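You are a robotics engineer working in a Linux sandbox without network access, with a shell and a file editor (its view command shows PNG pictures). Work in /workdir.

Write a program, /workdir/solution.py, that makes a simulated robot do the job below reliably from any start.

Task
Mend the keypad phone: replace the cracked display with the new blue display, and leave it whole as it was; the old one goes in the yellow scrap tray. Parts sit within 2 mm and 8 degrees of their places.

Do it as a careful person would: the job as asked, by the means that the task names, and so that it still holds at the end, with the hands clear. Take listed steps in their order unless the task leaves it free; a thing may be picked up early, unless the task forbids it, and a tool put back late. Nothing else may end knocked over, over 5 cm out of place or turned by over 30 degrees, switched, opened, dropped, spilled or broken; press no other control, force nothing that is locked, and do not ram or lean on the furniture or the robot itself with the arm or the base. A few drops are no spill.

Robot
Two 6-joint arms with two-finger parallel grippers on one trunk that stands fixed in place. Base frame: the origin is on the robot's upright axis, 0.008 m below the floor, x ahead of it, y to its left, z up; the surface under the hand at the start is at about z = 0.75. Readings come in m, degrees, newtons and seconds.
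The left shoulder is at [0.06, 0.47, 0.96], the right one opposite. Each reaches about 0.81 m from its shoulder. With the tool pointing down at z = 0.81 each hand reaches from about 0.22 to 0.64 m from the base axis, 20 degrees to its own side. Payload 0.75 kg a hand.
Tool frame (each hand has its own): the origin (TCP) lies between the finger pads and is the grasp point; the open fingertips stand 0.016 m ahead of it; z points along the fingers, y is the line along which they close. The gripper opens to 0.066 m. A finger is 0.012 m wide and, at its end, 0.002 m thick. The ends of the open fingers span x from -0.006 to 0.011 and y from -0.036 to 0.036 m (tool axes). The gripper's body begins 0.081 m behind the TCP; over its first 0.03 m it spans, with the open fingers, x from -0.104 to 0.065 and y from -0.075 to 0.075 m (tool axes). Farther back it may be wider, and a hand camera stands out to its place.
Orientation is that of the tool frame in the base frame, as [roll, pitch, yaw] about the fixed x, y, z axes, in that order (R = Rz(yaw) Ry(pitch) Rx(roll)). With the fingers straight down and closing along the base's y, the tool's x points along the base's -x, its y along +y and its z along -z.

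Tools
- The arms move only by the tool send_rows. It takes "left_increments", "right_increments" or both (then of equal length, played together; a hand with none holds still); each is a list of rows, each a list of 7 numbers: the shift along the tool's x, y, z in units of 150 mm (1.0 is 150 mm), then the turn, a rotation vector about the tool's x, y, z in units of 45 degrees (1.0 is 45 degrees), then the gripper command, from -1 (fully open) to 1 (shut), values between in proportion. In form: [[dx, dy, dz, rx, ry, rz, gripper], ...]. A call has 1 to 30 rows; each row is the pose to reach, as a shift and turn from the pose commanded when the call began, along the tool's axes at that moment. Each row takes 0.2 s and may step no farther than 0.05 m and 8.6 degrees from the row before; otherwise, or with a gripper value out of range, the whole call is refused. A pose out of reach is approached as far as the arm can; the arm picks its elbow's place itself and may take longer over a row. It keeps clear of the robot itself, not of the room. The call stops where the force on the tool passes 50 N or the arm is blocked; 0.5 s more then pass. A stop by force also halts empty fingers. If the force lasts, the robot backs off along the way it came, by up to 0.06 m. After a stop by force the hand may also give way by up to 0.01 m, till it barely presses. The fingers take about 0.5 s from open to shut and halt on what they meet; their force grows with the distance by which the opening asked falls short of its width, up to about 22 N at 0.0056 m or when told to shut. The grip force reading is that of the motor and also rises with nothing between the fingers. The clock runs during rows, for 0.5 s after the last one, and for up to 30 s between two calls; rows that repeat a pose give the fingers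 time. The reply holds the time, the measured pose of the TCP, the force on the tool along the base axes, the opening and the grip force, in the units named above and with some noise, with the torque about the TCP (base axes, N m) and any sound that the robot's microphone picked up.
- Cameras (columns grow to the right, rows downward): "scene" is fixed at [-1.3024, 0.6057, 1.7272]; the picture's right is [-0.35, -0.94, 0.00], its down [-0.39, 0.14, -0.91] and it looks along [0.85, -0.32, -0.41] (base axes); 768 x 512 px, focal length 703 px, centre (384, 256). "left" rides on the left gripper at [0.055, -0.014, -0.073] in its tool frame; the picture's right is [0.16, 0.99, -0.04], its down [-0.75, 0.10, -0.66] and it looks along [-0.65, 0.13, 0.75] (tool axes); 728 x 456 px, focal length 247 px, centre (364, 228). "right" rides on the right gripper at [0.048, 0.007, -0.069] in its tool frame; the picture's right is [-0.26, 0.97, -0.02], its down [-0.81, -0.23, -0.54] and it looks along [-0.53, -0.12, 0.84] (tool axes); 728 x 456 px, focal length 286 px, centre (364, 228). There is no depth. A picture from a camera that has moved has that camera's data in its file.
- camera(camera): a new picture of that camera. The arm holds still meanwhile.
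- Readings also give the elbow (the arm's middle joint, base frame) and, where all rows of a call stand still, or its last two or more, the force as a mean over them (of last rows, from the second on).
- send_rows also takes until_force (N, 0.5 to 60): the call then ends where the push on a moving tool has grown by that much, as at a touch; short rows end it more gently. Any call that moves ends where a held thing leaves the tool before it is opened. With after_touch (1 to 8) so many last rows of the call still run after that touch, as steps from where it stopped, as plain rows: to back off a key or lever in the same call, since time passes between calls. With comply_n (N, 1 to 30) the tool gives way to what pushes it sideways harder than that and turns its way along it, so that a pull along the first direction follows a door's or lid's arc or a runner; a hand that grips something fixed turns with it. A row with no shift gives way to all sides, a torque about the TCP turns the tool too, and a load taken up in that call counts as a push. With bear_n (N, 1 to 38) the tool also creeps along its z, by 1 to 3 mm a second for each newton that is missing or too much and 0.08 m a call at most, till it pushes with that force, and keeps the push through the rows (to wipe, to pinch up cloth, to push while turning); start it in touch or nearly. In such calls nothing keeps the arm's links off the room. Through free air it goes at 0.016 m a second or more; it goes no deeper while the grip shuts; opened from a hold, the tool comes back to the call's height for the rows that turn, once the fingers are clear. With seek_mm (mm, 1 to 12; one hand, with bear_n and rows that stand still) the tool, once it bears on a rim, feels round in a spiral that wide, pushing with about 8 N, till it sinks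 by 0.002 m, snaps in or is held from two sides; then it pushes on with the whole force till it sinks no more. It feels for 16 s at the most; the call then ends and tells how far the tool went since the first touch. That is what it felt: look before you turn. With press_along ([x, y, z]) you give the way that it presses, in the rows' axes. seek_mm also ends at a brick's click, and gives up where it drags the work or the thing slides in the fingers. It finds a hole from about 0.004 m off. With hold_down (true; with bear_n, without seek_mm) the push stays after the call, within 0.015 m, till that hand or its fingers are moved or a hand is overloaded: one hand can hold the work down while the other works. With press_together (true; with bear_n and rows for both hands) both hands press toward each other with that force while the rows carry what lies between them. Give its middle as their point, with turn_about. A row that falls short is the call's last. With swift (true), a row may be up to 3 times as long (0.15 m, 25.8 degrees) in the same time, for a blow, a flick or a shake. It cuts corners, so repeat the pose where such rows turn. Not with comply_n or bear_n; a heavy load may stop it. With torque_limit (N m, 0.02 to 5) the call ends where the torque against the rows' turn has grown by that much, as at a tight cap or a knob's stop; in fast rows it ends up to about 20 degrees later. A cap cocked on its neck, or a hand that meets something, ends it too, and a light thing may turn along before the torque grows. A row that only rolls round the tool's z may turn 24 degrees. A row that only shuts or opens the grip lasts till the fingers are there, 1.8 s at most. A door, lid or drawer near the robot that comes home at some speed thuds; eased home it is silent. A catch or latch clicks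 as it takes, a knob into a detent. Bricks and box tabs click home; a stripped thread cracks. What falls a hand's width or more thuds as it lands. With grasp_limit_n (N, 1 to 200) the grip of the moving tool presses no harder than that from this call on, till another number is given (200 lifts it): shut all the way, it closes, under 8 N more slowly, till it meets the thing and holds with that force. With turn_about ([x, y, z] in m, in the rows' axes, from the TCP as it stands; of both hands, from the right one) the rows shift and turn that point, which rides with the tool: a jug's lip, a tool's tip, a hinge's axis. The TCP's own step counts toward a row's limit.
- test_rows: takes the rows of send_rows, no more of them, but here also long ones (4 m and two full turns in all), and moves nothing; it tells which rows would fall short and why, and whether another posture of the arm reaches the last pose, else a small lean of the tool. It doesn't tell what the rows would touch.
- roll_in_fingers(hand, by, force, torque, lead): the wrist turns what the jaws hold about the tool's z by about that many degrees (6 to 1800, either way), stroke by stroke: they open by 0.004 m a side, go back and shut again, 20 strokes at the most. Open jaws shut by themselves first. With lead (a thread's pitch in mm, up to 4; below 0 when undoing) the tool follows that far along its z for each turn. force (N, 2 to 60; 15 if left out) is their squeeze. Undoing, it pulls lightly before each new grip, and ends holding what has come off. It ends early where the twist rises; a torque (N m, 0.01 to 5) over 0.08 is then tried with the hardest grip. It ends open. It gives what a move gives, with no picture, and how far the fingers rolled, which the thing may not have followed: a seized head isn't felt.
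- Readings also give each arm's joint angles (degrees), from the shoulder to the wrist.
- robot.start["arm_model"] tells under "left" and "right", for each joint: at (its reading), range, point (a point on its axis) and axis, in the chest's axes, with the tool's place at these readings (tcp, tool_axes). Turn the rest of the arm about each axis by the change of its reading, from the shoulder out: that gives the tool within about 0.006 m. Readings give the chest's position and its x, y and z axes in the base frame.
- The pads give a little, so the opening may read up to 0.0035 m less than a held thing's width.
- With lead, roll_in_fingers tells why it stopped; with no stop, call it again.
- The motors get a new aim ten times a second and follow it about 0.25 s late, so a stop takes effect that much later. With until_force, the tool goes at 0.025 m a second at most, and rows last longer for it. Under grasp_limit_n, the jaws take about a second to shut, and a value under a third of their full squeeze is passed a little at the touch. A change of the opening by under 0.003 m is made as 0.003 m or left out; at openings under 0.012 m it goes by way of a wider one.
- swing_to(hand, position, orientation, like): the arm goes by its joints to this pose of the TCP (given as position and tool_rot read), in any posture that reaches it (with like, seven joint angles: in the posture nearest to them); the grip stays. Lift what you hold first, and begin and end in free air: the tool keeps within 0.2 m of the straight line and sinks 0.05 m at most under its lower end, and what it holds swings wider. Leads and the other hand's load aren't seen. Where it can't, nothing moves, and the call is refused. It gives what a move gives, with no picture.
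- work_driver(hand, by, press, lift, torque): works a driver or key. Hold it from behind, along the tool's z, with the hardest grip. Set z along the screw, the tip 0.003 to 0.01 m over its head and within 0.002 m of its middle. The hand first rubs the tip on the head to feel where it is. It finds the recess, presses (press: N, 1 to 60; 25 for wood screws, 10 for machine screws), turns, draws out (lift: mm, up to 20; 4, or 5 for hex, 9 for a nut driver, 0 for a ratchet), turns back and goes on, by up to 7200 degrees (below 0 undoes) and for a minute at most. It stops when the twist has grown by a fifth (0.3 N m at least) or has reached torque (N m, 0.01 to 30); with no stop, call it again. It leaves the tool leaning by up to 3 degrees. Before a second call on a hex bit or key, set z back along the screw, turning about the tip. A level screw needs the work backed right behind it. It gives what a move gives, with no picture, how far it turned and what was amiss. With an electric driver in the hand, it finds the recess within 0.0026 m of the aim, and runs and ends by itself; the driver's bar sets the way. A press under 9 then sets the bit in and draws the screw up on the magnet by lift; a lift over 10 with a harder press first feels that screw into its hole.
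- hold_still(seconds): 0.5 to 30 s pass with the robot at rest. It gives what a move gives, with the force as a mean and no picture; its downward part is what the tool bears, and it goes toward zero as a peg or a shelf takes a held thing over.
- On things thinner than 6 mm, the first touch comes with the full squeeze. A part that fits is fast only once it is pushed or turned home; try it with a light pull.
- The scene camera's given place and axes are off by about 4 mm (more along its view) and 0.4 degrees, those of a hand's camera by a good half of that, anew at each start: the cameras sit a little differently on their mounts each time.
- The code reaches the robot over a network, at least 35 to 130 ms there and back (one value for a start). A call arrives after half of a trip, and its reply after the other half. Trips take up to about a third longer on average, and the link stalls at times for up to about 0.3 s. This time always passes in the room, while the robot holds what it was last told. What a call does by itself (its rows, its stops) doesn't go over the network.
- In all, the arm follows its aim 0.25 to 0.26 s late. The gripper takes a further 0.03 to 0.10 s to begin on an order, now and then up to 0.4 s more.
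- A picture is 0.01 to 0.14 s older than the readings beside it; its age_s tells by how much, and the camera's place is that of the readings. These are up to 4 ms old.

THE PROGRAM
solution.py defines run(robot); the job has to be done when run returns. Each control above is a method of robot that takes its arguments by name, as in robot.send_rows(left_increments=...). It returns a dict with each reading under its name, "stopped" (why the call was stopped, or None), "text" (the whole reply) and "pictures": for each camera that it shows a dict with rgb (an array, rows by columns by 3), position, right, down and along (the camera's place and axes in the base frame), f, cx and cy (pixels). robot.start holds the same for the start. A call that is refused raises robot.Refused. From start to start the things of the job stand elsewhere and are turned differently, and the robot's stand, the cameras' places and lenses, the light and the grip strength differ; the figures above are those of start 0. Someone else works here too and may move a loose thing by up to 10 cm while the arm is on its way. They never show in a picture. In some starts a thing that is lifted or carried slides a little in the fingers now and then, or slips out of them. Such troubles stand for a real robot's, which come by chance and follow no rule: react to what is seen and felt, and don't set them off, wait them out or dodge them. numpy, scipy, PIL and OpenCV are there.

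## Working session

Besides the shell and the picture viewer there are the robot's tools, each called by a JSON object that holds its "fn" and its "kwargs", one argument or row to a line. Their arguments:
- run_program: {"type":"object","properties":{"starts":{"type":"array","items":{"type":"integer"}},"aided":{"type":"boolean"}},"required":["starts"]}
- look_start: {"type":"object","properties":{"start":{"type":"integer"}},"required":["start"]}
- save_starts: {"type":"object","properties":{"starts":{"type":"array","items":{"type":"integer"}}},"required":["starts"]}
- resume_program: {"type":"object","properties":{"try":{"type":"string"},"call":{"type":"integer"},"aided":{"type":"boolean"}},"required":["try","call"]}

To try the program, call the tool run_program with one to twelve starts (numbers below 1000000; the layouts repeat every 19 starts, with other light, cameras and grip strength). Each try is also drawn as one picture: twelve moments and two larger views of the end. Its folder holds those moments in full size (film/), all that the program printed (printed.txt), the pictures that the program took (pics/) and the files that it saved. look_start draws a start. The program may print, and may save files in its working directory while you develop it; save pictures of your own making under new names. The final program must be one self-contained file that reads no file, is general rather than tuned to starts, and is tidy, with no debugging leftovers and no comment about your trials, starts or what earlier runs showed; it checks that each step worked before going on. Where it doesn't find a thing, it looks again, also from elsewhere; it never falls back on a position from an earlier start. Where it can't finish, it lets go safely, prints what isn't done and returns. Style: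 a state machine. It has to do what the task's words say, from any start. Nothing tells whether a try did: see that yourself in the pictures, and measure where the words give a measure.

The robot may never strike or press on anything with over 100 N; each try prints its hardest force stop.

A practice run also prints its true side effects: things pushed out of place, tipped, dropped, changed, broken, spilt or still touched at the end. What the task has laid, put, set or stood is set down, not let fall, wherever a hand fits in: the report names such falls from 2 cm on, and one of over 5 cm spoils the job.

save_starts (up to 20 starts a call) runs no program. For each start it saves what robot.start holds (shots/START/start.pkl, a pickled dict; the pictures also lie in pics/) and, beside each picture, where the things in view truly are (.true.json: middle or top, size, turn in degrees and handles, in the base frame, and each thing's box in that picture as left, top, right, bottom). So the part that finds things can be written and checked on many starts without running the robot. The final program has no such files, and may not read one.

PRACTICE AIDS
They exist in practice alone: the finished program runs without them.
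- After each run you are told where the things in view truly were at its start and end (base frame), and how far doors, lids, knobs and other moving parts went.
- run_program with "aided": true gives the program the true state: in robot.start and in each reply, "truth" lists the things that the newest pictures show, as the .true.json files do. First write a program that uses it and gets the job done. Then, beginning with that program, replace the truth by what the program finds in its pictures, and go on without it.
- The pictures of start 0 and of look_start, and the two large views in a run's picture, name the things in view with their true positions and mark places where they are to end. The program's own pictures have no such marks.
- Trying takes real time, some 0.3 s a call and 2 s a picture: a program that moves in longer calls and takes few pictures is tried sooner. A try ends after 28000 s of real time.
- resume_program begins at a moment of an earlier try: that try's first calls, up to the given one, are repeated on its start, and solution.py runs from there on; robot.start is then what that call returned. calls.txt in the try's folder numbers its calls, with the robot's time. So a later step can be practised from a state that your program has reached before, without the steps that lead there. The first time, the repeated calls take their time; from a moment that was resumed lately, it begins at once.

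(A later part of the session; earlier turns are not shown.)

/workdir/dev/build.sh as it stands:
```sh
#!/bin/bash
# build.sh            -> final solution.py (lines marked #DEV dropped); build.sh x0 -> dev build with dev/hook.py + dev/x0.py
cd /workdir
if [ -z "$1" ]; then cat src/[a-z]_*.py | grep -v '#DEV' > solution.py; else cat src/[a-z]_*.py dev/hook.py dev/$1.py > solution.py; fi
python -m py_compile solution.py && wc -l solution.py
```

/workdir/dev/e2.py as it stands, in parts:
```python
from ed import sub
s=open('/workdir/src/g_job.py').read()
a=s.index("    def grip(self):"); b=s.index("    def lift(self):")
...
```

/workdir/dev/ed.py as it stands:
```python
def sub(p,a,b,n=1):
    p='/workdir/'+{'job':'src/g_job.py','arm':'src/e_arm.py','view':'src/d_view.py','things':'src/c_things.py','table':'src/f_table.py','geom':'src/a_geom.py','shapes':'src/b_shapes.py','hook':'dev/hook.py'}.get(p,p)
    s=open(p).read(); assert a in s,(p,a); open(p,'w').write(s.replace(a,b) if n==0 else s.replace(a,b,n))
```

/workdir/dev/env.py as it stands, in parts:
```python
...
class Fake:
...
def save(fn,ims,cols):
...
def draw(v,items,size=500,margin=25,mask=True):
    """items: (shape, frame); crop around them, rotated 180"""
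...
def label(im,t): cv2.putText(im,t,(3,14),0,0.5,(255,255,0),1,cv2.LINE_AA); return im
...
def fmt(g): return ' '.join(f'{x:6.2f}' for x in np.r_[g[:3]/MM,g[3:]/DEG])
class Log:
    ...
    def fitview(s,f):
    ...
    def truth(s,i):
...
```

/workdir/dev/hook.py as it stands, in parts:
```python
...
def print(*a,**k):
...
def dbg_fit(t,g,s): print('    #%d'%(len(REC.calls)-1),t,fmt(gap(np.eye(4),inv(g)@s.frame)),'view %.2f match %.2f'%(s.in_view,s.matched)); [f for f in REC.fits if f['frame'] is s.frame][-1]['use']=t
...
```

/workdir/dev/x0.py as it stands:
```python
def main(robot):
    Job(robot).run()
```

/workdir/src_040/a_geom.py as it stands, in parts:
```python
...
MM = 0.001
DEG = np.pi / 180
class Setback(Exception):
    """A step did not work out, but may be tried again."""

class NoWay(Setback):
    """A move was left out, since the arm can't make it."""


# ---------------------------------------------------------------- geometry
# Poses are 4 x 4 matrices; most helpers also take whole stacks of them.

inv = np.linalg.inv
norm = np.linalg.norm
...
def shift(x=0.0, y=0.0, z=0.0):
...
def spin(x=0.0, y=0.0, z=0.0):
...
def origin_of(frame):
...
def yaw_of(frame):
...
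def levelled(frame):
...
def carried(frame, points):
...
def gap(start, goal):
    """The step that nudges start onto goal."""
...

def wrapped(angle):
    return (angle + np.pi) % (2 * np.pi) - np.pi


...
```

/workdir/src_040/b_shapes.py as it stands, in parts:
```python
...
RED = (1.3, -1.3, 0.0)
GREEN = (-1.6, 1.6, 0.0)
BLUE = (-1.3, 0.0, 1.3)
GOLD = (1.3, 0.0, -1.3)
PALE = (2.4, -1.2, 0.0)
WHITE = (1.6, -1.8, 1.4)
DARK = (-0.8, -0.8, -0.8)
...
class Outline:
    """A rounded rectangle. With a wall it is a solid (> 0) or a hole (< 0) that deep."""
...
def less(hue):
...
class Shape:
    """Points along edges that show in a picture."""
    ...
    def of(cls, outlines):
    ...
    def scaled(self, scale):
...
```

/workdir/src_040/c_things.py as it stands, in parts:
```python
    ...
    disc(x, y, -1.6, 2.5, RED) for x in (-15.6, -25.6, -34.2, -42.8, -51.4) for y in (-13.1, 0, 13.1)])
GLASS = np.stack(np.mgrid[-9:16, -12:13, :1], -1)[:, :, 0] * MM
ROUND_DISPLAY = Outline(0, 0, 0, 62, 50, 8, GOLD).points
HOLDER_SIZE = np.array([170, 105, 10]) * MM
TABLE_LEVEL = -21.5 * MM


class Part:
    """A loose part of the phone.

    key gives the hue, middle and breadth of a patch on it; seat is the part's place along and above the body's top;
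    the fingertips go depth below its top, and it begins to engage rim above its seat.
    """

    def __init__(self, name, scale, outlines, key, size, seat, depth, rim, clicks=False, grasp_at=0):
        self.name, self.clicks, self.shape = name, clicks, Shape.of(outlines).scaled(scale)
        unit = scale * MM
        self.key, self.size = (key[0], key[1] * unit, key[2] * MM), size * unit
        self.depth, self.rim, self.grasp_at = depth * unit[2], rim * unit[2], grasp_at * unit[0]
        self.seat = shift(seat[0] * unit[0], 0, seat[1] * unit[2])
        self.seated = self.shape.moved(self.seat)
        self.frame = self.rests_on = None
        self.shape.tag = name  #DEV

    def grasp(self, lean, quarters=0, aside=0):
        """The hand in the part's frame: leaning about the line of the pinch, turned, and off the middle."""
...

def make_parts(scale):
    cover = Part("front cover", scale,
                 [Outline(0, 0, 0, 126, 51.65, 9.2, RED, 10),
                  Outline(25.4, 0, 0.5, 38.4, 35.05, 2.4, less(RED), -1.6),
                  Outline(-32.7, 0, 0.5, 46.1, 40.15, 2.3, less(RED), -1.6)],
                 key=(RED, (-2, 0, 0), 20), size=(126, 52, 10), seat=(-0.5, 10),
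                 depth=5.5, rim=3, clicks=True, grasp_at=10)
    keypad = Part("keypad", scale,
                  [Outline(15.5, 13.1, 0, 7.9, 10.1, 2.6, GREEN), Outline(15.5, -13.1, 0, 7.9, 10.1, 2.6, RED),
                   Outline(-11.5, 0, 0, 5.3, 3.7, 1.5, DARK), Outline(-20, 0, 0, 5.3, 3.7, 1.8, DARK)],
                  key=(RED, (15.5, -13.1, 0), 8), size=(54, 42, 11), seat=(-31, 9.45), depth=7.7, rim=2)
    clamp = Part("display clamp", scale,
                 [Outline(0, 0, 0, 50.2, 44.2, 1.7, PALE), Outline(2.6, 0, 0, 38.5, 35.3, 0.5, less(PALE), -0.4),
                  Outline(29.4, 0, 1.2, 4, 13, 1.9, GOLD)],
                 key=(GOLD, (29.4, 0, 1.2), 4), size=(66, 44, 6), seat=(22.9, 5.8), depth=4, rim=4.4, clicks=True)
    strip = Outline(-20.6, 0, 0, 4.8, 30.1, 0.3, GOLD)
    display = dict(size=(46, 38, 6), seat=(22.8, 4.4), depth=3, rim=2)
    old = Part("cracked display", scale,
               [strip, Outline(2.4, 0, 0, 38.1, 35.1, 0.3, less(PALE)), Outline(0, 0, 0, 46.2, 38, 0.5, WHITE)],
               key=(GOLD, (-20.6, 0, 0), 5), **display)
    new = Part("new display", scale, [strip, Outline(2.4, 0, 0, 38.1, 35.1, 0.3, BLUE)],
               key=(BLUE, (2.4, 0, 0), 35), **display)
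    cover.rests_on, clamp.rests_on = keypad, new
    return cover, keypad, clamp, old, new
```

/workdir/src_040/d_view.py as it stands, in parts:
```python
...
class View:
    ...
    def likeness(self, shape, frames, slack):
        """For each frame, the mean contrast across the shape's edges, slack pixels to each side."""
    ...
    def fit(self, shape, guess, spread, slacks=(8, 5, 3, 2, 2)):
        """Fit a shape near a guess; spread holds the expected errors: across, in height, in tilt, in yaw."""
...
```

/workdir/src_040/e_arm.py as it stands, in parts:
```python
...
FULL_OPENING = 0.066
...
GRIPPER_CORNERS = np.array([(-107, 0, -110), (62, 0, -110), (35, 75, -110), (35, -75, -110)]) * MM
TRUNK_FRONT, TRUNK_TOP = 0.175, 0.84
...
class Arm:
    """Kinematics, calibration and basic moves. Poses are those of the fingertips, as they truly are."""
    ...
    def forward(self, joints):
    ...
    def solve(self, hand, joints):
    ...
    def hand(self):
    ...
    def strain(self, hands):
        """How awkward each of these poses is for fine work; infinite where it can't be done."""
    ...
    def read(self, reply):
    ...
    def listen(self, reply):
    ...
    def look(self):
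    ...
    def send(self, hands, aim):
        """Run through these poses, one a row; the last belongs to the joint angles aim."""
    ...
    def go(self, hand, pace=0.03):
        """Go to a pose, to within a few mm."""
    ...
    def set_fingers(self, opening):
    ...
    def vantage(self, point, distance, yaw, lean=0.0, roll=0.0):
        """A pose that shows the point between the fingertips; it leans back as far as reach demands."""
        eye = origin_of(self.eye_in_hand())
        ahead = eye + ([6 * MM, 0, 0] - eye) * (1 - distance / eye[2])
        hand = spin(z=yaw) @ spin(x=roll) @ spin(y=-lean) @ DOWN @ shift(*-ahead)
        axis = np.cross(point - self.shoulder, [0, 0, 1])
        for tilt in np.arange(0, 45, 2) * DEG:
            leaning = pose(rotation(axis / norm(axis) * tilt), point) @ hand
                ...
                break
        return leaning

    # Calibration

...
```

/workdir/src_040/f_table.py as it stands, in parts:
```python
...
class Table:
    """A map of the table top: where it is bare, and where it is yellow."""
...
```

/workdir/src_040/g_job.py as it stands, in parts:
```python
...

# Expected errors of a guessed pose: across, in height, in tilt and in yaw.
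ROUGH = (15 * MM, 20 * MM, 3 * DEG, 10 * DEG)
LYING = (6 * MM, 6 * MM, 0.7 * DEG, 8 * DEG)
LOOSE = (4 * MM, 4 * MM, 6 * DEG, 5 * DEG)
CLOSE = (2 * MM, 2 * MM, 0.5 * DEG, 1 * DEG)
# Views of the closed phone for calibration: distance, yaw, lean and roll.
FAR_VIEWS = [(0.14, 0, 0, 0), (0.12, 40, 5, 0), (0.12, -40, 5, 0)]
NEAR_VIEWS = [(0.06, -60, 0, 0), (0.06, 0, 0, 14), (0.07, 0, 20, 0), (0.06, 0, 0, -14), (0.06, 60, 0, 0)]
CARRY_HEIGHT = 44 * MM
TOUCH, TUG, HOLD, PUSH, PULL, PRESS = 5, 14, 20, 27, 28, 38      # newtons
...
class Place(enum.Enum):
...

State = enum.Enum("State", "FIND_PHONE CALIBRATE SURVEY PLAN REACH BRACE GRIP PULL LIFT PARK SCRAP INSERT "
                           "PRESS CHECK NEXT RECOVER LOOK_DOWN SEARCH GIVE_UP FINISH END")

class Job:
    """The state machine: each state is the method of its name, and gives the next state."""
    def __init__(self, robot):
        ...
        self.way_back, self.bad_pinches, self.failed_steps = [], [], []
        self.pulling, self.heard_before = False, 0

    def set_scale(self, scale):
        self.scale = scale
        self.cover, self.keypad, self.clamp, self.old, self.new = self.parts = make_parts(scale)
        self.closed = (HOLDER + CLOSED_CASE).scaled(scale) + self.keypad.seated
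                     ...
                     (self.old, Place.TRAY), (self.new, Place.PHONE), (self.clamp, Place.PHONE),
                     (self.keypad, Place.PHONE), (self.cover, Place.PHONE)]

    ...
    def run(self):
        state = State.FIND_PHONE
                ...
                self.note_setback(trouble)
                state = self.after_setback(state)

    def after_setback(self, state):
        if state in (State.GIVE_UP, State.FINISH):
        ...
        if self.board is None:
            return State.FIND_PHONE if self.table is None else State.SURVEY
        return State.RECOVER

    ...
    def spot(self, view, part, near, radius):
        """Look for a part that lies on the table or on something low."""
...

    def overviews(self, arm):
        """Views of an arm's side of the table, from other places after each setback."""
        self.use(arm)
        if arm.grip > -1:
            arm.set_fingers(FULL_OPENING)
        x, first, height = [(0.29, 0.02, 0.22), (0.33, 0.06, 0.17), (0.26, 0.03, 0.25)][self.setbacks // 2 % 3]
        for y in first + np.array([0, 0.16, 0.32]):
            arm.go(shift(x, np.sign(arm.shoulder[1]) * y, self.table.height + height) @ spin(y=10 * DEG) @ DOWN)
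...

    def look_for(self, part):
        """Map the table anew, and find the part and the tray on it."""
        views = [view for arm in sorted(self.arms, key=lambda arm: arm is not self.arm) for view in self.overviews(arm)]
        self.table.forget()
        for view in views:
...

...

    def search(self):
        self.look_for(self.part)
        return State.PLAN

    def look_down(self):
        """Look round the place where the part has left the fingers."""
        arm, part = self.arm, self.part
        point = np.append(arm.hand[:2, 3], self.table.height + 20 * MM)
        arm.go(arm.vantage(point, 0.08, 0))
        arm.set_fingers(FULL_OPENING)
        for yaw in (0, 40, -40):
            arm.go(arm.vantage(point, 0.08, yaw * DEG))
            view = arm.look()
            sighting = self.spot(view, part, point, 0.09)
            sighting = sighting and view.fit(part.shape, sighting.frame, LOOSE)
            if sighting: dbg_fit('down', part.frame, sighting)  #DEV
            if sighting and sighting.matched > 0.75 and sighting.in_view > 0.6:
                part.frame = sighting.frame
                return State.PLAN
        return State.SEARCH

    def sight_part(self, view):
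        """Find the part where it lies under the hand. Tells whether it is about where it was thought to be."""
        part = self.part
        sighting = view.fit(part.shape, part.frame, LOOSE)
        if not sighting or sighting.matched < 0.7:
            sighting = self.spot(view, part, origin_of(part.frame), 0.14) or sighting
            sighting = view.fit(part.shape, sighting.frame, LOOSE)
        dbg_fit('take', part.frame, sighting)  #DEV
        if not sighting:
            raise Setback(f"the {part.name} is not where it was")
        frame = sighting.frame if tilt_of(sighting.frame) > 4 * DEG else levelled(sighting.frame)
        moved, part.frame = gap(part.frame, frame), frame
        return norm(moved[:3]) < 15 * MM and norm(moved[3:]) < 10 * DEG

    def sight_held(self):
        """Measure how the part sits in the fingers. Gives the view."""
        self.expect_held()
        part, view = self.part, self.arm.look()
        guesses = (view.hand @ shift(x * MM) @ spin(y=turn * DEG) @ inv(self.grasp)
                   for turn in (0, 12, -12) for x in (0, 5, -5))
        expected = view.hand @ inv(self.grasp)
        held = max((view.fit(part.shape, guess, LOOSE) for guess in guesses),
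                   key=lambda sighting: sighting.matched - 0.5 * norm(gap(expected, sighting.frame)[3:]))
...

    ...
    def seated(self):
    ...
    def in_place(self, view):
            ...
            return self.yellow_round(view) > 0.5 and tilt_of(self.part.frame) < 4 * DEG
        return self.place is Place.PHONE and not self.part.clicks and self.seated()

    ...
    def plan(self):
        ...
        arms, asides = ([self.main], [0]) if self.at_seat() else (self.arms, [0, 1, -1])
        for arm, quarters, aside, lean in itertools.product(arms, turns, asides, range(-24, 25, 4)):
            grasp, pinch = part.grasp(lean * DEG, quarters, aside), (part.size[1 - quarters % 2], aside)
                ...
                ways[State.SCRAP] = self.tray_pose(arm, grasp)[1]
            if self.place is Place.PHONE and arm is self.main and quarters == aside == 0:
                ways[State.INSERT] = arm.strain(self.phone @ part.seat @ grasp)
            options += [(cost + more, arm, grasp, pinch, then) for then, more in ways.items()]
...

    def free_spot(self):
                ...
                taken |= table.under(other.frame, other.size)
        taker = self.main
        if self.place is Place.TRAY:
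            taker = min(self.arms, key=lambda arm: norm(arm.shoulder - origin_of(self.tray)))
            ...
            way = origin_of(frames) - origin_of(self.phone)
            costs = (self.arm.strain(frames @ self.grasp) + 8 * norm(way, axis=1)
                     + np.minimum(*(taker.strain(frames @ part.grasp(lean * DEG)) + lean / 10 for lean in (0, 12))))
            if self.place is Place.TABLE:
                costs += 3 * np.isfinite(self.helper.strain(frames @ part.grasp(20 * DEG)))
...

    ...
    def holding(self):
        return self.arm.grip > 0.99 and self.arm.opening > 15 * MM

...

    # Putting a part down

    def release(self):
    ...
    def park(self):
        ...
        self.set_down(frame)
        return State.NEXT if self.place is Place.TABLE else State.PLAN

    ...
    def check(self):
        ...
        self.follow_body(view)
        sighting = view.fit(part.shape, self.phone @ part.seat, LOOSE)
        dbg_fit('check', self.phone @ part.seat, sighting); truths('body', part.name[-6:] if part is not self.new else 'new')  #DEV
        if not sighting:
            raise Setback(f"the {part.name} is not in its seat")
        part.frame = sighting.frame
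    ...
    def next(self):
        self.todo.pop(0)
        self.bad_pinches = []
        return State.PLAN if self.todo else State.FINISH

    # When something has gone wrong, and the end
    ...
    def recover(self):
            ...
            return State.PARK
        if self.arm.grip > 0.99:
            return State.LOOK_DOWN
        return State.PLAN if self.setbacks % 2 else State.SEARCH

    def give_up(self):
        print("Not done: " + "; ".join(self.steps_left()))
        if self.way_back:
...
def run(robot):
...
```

```bash
cd /workdir/dev && cat > /tmp/e1.py <<'E'
from ed import sub
sub('geom','''class NoWay(Setback):
    """A move was left out, since the arm can't make it."""
''','''class NoWay(Setback):
    """A move was left out, since the arm can't make it."""


class Lost(Setback):
    """A part is not where it was thought to be."""
''')
sub('geom','''def wrapped(angle):''','''def crossing(eyes, points):
    """The point nearest to the rays from these eyes through these points."""
    rays = (points - eyes) / norm(points - eyes, axis=1, keepdims=True)
    across = np.eye(3) - rays[:, :, None] * rays[:, None]
    return np.linalg.solve(across.sum(0), np.einsum("nij,nj->i", across, eyes))


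def wrapped(angle):''')
sub('job','''# Expected errors of a guessed pose: across, in height, in tilt and in yaw.
ROUGH = (15 * MM, 20 * MM, 3 * DEG, 10 * DEG)
LYING = (6 * MM, 6 * MM, 0.7 * DEG, 8 * DEG)
LOOSE = (4 * MM, 4 * MM, 6 * DEG, 5 * DEG)
CLOSE = (2 * MM, 2 * MM, 0.5 * DEG, 1 * DEG)
''','')
sub('things','''TABLE_LEVEL = -21.5 * MM
''','''TABLE_LEVEL = -21.5 * MM

# Expected errors of a guessed pose: across, in height, in tilt and in yaw.
ROUGH = (15 * MM, 20 * MM, 3 * DEG, 10 * DEG)
LYING = (6 * MM, 6 * MM, 0.7 * DEG, 8 * DEG)
LOOSE = (4 * MM, 4 * MM, 6 * DEG, 5 * DEG)
CLOSE = (2 * MM, 2 * MM, 0.5 * DEG, 1 * DEG)
LEVEL = (3 * MM, 0.3 * MM, 0.3 * DEG, 8 * DEG)
''')
sub('things','''GLASS = np.stack''','''CLAMP_TAB = Shape.of([Outline(28.2, 0, -2.1, 12, 24, 0.5, PALE)])
GLASS = np.stack''')
sub('things','''    def __init__(self, name, scale, outlines, key, size, seat, depth, rim, clicks=False, grasp_at=0):
        self.name, self.clicks, self.shape = name, clicks, Shape.of(outlines).scaled(scale)
''','''    upright, spread, leans = True, LOOSE, range(-24, 25, 4)

    def __init__(self, name, scale, shape, key, size, seat, depth, rim, clicks=False, grasp_at=0):
        self.name, self.clicks = name, clicks
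        self.shape = self.mark = shape.scaled(scale)
''')
s=open('/workdir/src/c_things.py').read(); s=s[:s.index('def make_parts')]
s+='''class Receiver(Part):
    """The little black box that rides loose on the clamp's tab. Its top bears a bright mesh."""

    leans = range(-TURN_LEAN, TURN_LEAN + 1, 4)

    def __init__(self, scale):
        super().__init__("receiver", scale, Shape.of([Outline(0, 0, 0, 6.3, 16.3, 1, DARK, 6.3)]),
                         key=(DARK, (0, 0, 0), 9), size=(6.3, 16.3, 6.3), seat=(52.3, 7), depth=3, rim=3, grasp_at=3)
        self.mark, self.spread = Shape.of([Outline(0, 0, 0, 4, 13, 1.9, PALE)]).scaled(scale), LEVEL

    def tipped(self, angle):
        return shift(z=-self.size[2] / 2) @ spin(y=angle) @ shift(z=self.size[2] / 2)

    def find_mesh(self, frame, views):
        """See which face bears the mesh; a hidden one is taken to face away. Unless it is the top, x points to it."""
        faces = frame @ [self.tipped(angle * DEG) for angle in (0, 90, -90)]
        mesh = np.max([view.likeness(self.mark, faces, 2) for view in views], 0) + faces[:, :3, 2] @ [0.1, 0, -0.25]
        self.upright = mesh.argmax() == 0
        self.frame = frame @ spin(z=np.pi * (frame[0, 0] < 0 if self.upright else mesh[2] > mesh[1]))
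        self.depth, self.grasp_at = self.size[2] * np.array([0.5, 0.5] if self.upright else [0.85, -0.35])
        print('    mesh', mesh, fmt(gap(np.eye(4), self.frame))); truths('receiver')  #DEV


def make_parts(scale):
    cover = Part("front cover", scale,
                 Shape.of([Outline(0, 0, 0, 126, 51.65, 9.2, RED, 10),
                           Outline(25.4, 0, 0.5, 38.4, 35.05, 2.4, less(RED), -1.6),
                           Outline(-32.7, 0, 0.5, 46.1, 40.15, 2.3, less(RED), -1.6)]),
                 key=(RED, (-2, 0, 0), 20), size=(126, 52, 10), seat=(-0.5, 10),
                 depth=5.5, rim=3, clicks=True, grasp_at=10)
    keypad = Part("keypad", scale,
                  Shape.of([Outline(15.5, 13.1, 0, 7.9, 10.1, 2.6, GREEN), Outline(15.5, -13.1, 0, 7.9, 10.1, 2.6, RED),
                            Outline(-11.5, 0, 0, 5.3, 3.7, 1.5, DARK), Outline(-20, 0, 0, 5.3, 3.7, 1.8, DARK)]),
                  key=(RED, (15.5, -13.1, 0), 8), size=(54, 42, 11), seat=(-31, 9.45), depth=8.3, rim=2)
    clamp = Part("display clamp", scale,
                 Shape.of([Outline(0, 0, 0, 50.2, 44.2, 1.7, PALE), Outline(2.6, 0, 0, 38.5, 35.3, 0.5, less(PALE), -0.4)])
                 + CLAMP_TAB[CLAMP_TAB.points[:, 0] > 27 * MM],
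                 key=(PALE, (23.5, 19.5, 0), 5), size=(66, 44, 6), seat=(22.9, 5.8), depth=4, rim=4.4, clicks=True)
    strip = Outline(-20.6, 0, 0, 4.8, 30.1, 0.3, GOLD)
    display = dict(size=(46, 38, 6), seat=(22.8, 4.4), depth=3, rim=2)
    old = Part("cracked display", scale,
               Shape.of([strip, Outline(2.4, 0, 0, 38.1, 35.1, 0.3, less(PALE)), Outline(0, 0, 0, 46.2, 38, 0.5, WHITE)]),
               key=(GOLD, (-20.6, 0, 0), 5), **display)
    new = Part("new display", scale, Shape.of([strip, Outline(2.4, 0, 0, 38.1, 35.1, 0.3, BLUE)]),
               key=(BLUE, (2.4, 0, 0), 35), **display)
    cover.rests_on, clamp.rests_on = keypad, new
    return cover, keypad, clamp, old, new, Receiver(scale)


'''
open('/workdir/src/c_things.py','w').write(s)
sub('things','''

# Expected errors''','''
TURN_LEAN = 32      # degrees that the hand leans either way to tip the receiver over

# Expected errors''')
sub('arm','''                break
        return leaning
''','''                break
        return shift(max(TRUNK_FRONT + 15 * MM - carried(leaning, GRIPPER_CORNERS)[:, 0].min(), 0)) @ leaning
''')
sub('arm','''it leans back as far as reach demands."""''','''it gives way as reach and trunk demand."""''')
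sub('job','''GRIP PULL LIFT PARK SCRAP INSERT "
                           "PRESS CHECK NEXT RECOVER LOOK_DOWN SEARCH GIVE_UP''','''GRIP PULL LIFT PARK SCRAP INSERT "
                           "PRESS CHECK NEXT RECOVER LOOK_DOWN SEARCH EXAMINE TURN GIVE_UP''')
sub('job','''CARRY_HEIGHT =''','''# Rows of views over the table: how far ahead, how far aside the first one, and how high.
OUTLOOKS = [(0.29, 0.02, 0.22), (0.26, 0.03, 0.25), (0.33, 0.06, 0.17)]
CARRY_HEIGHT =''')
sub('job','''        self.pulling, self.heard_before = False, 0
''','''        self.pulling, self.heard_before, self.outlooks = False, 0, itertools.cycle(OUTLOOKS)
''')
sub('job','self.old, self.new = self.parts','self.old, self.new, self.receiver = self.parts')
sub('job','''                     (self.keypad, Place.PHONE), (self.cover''','''                     (self.receiver, Place.PHONE), (self.keypad, Place.PHONE), (self.cover''')
sub('job','self.after_setback(state)','self.after_setback(state, trouble)')
sub('job','def after_setback(self, state)','def after_setback(self, state, trouble)')
sub('job','''else State.SURVEY
        return State.RECOVER''','''else State.SURVEY
        return State.LOOK_DOWN if isinstance(trouble, Lost) else State.RECOVER''')
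sub('job','''    def overviews(self, arm):
        """Views of an arm's side of the table, from other places after each setback."""
''','''    def overviews(self, arm, x, first, height):
''')
sub('job','''        x, first, height = [(0.29, 0.02, 0.22), (0.33, 0.06, 0.17), (0.26, 0.03, 0.25)][self.setbacks // 2 % 3]
''','')
sub('job','''        """Map the table anew, and find the part and the tray on it."""
        views = [view for arm in sorted(self.arms, key=lambda arm: arm is not self.arm) for view in self.overviews(arm)]
''','''        """Map the table anew, each time from other places, and find the part and the tray on it."""
        outlook, arms = next(self.outlooks), sorted(self.arms, key=lambda arm: arm is not self.arm)
        views = [view for arm in arms for view in self.overviews(arm, *outlook)]
''')
s=open('/workdir/src/g_job.py').read()
a=s.index('    def search(self):'); b=s.index('        frame = sighting.frame if tilt_of')
s=s[:a]+'''    def search(self):
        self.look_for(self.part)
        return self.found()

    def look_down(self):
        """Look closely round the place where the part was last known."""
        arm, part = self.arm, self.part
        point = np.append(part.frame[:2, 3], self.table.height + 20 * MM)
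        for distance, yaw in ((0.08, 0), (0.1, 40), (0.1, -40)):
            arm.go(arm.vantage(point, distance, yaw * DEG))
            arm.set_fingers(FULL_OPENING)
            view = arm.look()
            sighting = self.spot(view, part, point, 1.3 * distance)
            sighting = sighting and view.fit(part.shape, sighting.frame, part.spread)
            if sighting: dbg_fit('down', part.frame, sighting)  #DEV
            if sighting and sighting.matched > 0.75 and sighting.in_view > 0.6:
                part.frame = sighting.frame
                return self.found()
        return State.SEARCH

    def found(self):
        return State.EXAMINE if self.part is self.receiver else State.PLAN

    def examine(self):
        """Look at the stray receiver from two sides, since it is too small to show its height in one view."""
        arm, part, views, frames = self.arm, self.part, [], []
        for yaw in (-45, 45):
            arm.go(arm.vantage(origin_of(part.frame), 0.04, yaw * DEG))
            arm.set_fingers(FULL_OPENING)
            views.append(arm.look())
            sighting = self.spot(views[-1], part, origin_of(part.frame), 0.03)
            if not sighting:
                raise Lost(f"the {part.name} is not where it was")
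            dbg_fit('examine', part.frame, sighting)  #DEV
            frames.append(sighting.frame)
        top = crossing(*origin_of(np.array([[view.eye for view in views], frames])))
        part.find_mesh(shift(*top) @ spin(z=yaw_of(frames[0])), views)
        return State.PLAN

    def sight_part(self, view):
        """Find the part where it lies under the hand. Tells whether it is about where it was thought to be."""
        part = self.part
        sighting = view.fit(part.shape, part.frame, part.spread)
        if not sighting or sighting.matched < 0.7:
            sighting = self.spot(view, part, origin_of(part.frame), 0.14) or sighting
            sighting = view.fit(part.shape, sighting.frame, part.spread)
        dbg_fit('take', part.frame, sighting)  #DEV
        if not sighting or (sighting.matched < 0.68 and norm(gap(part.frame, sighting.frame)[:3]) > 3 * MM):
            raise Lost(f"the {part.name} is not where it was")
'''+s[b:]
open('/workdir/src/g_job.py','w').write(s)
sub('job','''spin(y=turn * DEG) @ inv(self.grasp)
                   for turn in (0, 12, -12) for''','''spin(y=turn * part.spread[2]) @ inv(self.grasp)
                   for turn in (0, 2, -2) for''')
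sub('job','view.fit(part.shape, guess, LOOSE) for','view.fit(part.shape, guess, part.spread) for')
sub('job','and not self.part.clicks and self.seated()','and not self.part.clicks and self.part.upright and self.seated()')
sub('job','asides, range(-24, 25, 4)):','asides, part.leans):')
sub('job','''            if self.place is Place.PHONE and arm is self.main and quarters == aside == 0:
''','''            if not part.upright and lean == TURN_LEAN * (quarters - 1):
                ways[State.TURN] = -20
            if self.place is Place.PHONE and arm is self.main and part.upright and quarters == aside == 0:
''')
sub('job','''            costs = (self.arm.strain(frames @ self.grasp) + 8 * norm(way, axis=1)
                     + np.minimum(*(taker.strain(frames @ part.grasp(lean * DEG)) + lean / 10 for lean in (0, 12))))
''','''            costs = (self.arm.strain(frames @ self.grasp) + 8 * norm(way, axis=1)
                     + np.min([taker.strain(frames @ part.grasp(lean * DEG)) + lean / 10 for lean in leans], axis=0))
''')
sub('job','''        taker = self.main
''','''        taker, leans = self.main, [0, 12] if part.upright else [-TURN_LEAN]
''')
sub('job','self.arm.opening > 15 * MM','self.arm.opening > 8 * MM')
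sub('job','''    # Putting a part down
''','''    def turn(self):
        """Have the receiver set down with the hand leaning the other way, so that it tips onto its next face."""
        self.grasp = self.part.tipped(-2 * TURN_LEAN * DEG) @ self.grasp
        return State.PARK

    # Putting a part down
''')
sub('job','return State.NEXT if self.place is Place.TABLE else State.PLAN','return State.NEXT if self.place is Place.TABLE else self.found()')
sub('job','view.fit(part.shape, self.phone @ part.seat, LOOSE)','view.fit(part.mark, self.phone @ part.seat, part.spread)')
sub('job','raise Setback(f"the {part.name} is not in its seat")','raise Lost(f"the {part.name} is not in its seat")')
sub('job','''        self.bad_pinches = []
        return State.PLAN if self.todo else State.FINISH
''','''        self.bad_pinches, self.outlooks = [], itertools.cycle(OUTLOOKS)
        if not self.todo:
            return State.FINISH
        return State.CHECK if self.part is self.receiver else State.PLAN
''')
sub('job','''        if self.arm.grip > 0.99:
            return State.LOOK_DOWN
''','''        if self.arm.grip > 0.99:
            self.part.frame = levelled(self.arm.hand @ inv(self.grasp))
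            if self.part is self.clamp:
                self.receiver.frame = self.clamp.frame @ inv(self.clamp.seat) @ self.receiver.seat
            return State.LOOK_DOWN
''')
E
cp /tmp/e1.py ./_e.py && python _e.py && cd .. && dev/build.sh x0
cat > dev/t53.py <<'E'
exec(open('/workdir/dev/env.py').read())
truths=lambda *a:None
R=[]
for r in sorted(glob.glob('/workdir/runs/040*/log.pkl')+glob.glob('/workdir/runs/03[579]*/log.pkl')):
    L=Log(r.split('/')[-2]); S=L.d['snaps']; sc=S[max(S)]['job']['scale']; p=Receiver(sc)
    for f in L.fits:
        j=S[max([k for k in S if k<f['call']] or [min(S)])]['job']
        if f.get('use')=='check' and j['todo'][0][0][1]==2:
            v,_=L.fitview(f); g=f['guess']@inv(make_parts(sc)[2].seat)@p.seat; row=[]
            for hue in (PALE,GOLD,(1.8,0,-1.0),(1.5,0,-1.1)):
                s=v.fit(Shape.of([Outline(0,0,0,4,13,1.9,hue)]).scaled(sc),g,LEVEL); row+=[s.matched,norm(gap(g,s.frame)[:3])/MM]
            R.append(row)
R=np.array(R); print(len(R)); print(np.sort(R[:,::2],0)[:6].T); print(np.sort(R[:,1::2],0)[-6:].T)
ims=[]
for r,i in [('120',584),('120',758),('121',736),('121',498),('123',660),('123',915)]:
    L=Log('038_start'+r); S=L.d['snaps']; j=S[max(S)]['job']; J=Job(Fake(L.start)); J.set_scale(j['scale']); J.table=Table(j['table'][1]); v=L.view(i); t=L.truth(i)['gold mesh receiver']
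    s=J.spot(v,J.receiver,np.array(t['centre'])+[0.03,0.03,0],0.12); print(r,i,t['centre'],t['tilt'],s.matched,origin_of(s.frame),(s.frame[2,3]-J.table.height)/MM)
    J.receiver.find_mesh(s.frame,[v]); ims.append(label(draw(v,[(J.receiver.shape,s.frame)],300,15),'%.2f'%s.matched))
save('/workdir/tmp/m0.png',ims,3)
E
python dev/t53.py
```

```text
1636 solution.py
33
[[0.333 0.667 0.722 0.722 0.944 1.   ]
 [0.    0.278 0.389 0.444 0.444 0.444]
 [0.556 0.667 0.722 0.944 1.    1.   ]
 [0.333 0.389 0.611 0.778 0.833 0.944]]
[[1.156 1.223 1.34  1.5   1.595 2.006]
 [2.46  2.461 2.531 2.667 2.68  3.107]
 [1.156 1.222 1.5   1.546 2.026 3.09 ]
 [1.153 1.223 1.5   1.573 2.063 3.147]]
120 584 [0.307, 0.009, 0.663] 180 0.5 [0.326 0.086 0.661] 2.2652541394502235
    mesh [-0.052 -0.385  0.394] 325.78  86.25 661.11  -0.05   0.01   9.43
120 758 [0.307, 0.009, 0.663] 180 1.0 [0.31  0.007 0.661] 2.611663934467656
    mesh [-0.407  0.314  0.079] 310.09   7.12 661.45   0.03   0.23 -42.98
121 736 [0.459, -0.084, 0.718] 90 0.7 [ 0.457 -0.073  0.698] -2.201134421013662
    mesh [-0.544  0.706 -0.129] 457.48 -73.29 698.03   0.02  -0.05  14.73
121 498 [0.459, -0.084, 0.718] 90 0.55 [ 0.378 -0.068  0.718] 17.338402531159367
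    mesh [-0.353 -0.234  0.335] 378.29 -68.45 717.57   0.03  -0.01 -12.59
123 660 [0.361, 0.102, 0.706] 90 0.65 [0.363 0.111 0.715] 12.592482487240098
    mesh [-0.53   1.045 -0.355] 362.87 111.20 714.69   0.04  -0.01   2.60
123 915 [0.361, 0.102, 0.706] 90 0.7 [0.376 0.101 0.709] 6.652079733314387
    mesh [-0.515  0.421 -0.14 ] 375.92 101.02 708.75   0.19   0.03  88.10
```

View /workdir/tmp/m0.png

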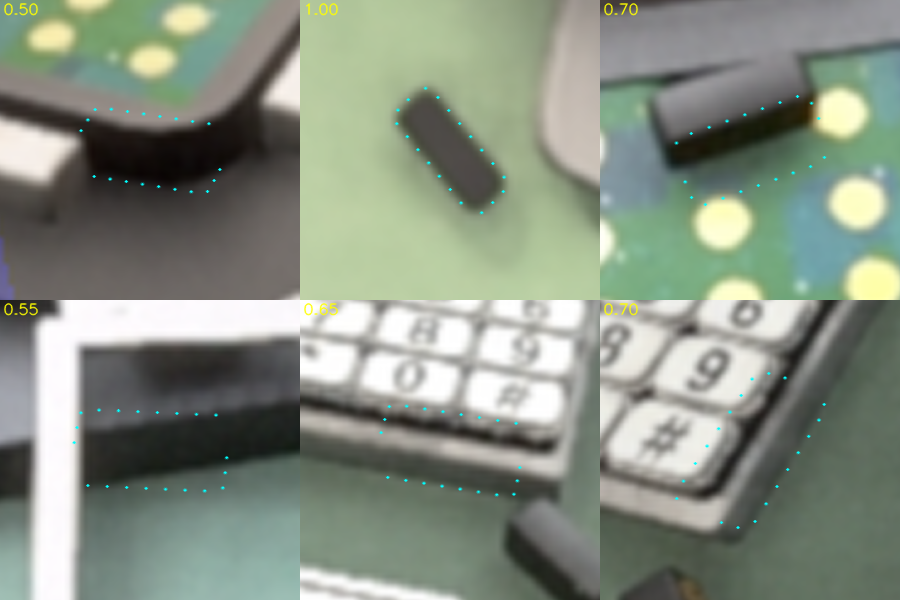

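```bash
cd /workdir && cat > dev/x9.py <<'E'
# drop the clamp on its way out, then take pictures round the receiver
exec_src=None
def dropper(J,seed,which):
    rng=np.random.default_rng(seed); S=dict(left=None,done=False)
    travel=Job.travel; send=Arm.send
    def tr(s,goal,*a,**k):
        if s.holding() and s.part is s.clamp and not S['done'] and s.place is which:
            S['done']=True; S['left']=int(rng.integers(5,8+norm(gap(s.arm.hand,goal)[:3])/0.02))
        travel(s,goal,*a,**k)
    def sd(s,hands,aim):
        if S['left'] is None or s is not J.arm: return send(s,hands,aim)
        if S['left']>=min(len(hands),24):
            S['left']=max(S['left']-len(hands),0); return send(s,hands,aim)
        k=S['left']; S['left']=None
        hs=np.array((list(hands)+[hands[-1]]*2)[:k+2]); hs=np.concatenate([hs,hs[-1:],hs[-1:]])
        rows=s.rows(s.forward(s.aim),hs)
        for r in list(rows.values())[0][k:]: r[6]=1-2*(s.opening+8*MM)/FULL_OPENING
        rep=s.robot.send_rows(**rows); s.read(rep); s.listen(rep); s.aim=s.solve(hs[-1],s.joints)
        s.look(); print('  DROP #%d'%(len(REC.calls)-1),J.part.name,'at',origin_of(inv(J.phone)@s.hand)/MM); truths('clamp','receiver')
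        s.grip=1-2*s.opening/FULL_OPENING; s.go(shift(z=8*MM)@s.hand); s.set_fingers(0)
        raise Setback('dropped')
    Job.travel=tr; Arm.send=sd
def main(robot):
    global STOP
    J=Job(robot); dropper(J,int(abs(robot.start['left_position'][0])*1e4+robot.start['pictures']['left']['f']*100),Place.TABLE)
    STOP=lambda J,s: s is State.LOOK_DOWN
    try: J.run()
    except KeyboardInterrupt: pass
    a=J.arm; p=np.append(J.receiver.frame[:2,3],J.table.height+0.02)
    for d,y in ((0.08,0),(0.1,40),(0.1,-40)):
        with contextlib.suppress(Setback): a.go(a.vantage(p,d,y*DEG)); a.set_fingers(FULL_OPENING); a.look()
    p=np.array(REC.T['gold mesh receiver']['centre'])+[0,0,0.003]; truths('clamp','receiver')
    for d,y,l in ((0.04,-45,0),(0.04,45,0),(0.04,0,-20),(0.03,0,0)):
        with contextlib.suppress(Setback): a.go(a.vantage(p,d,y*DEG,l*DEG)); a.look()
E
dev/build.sh x9
```

```text
1668 solution.py
```

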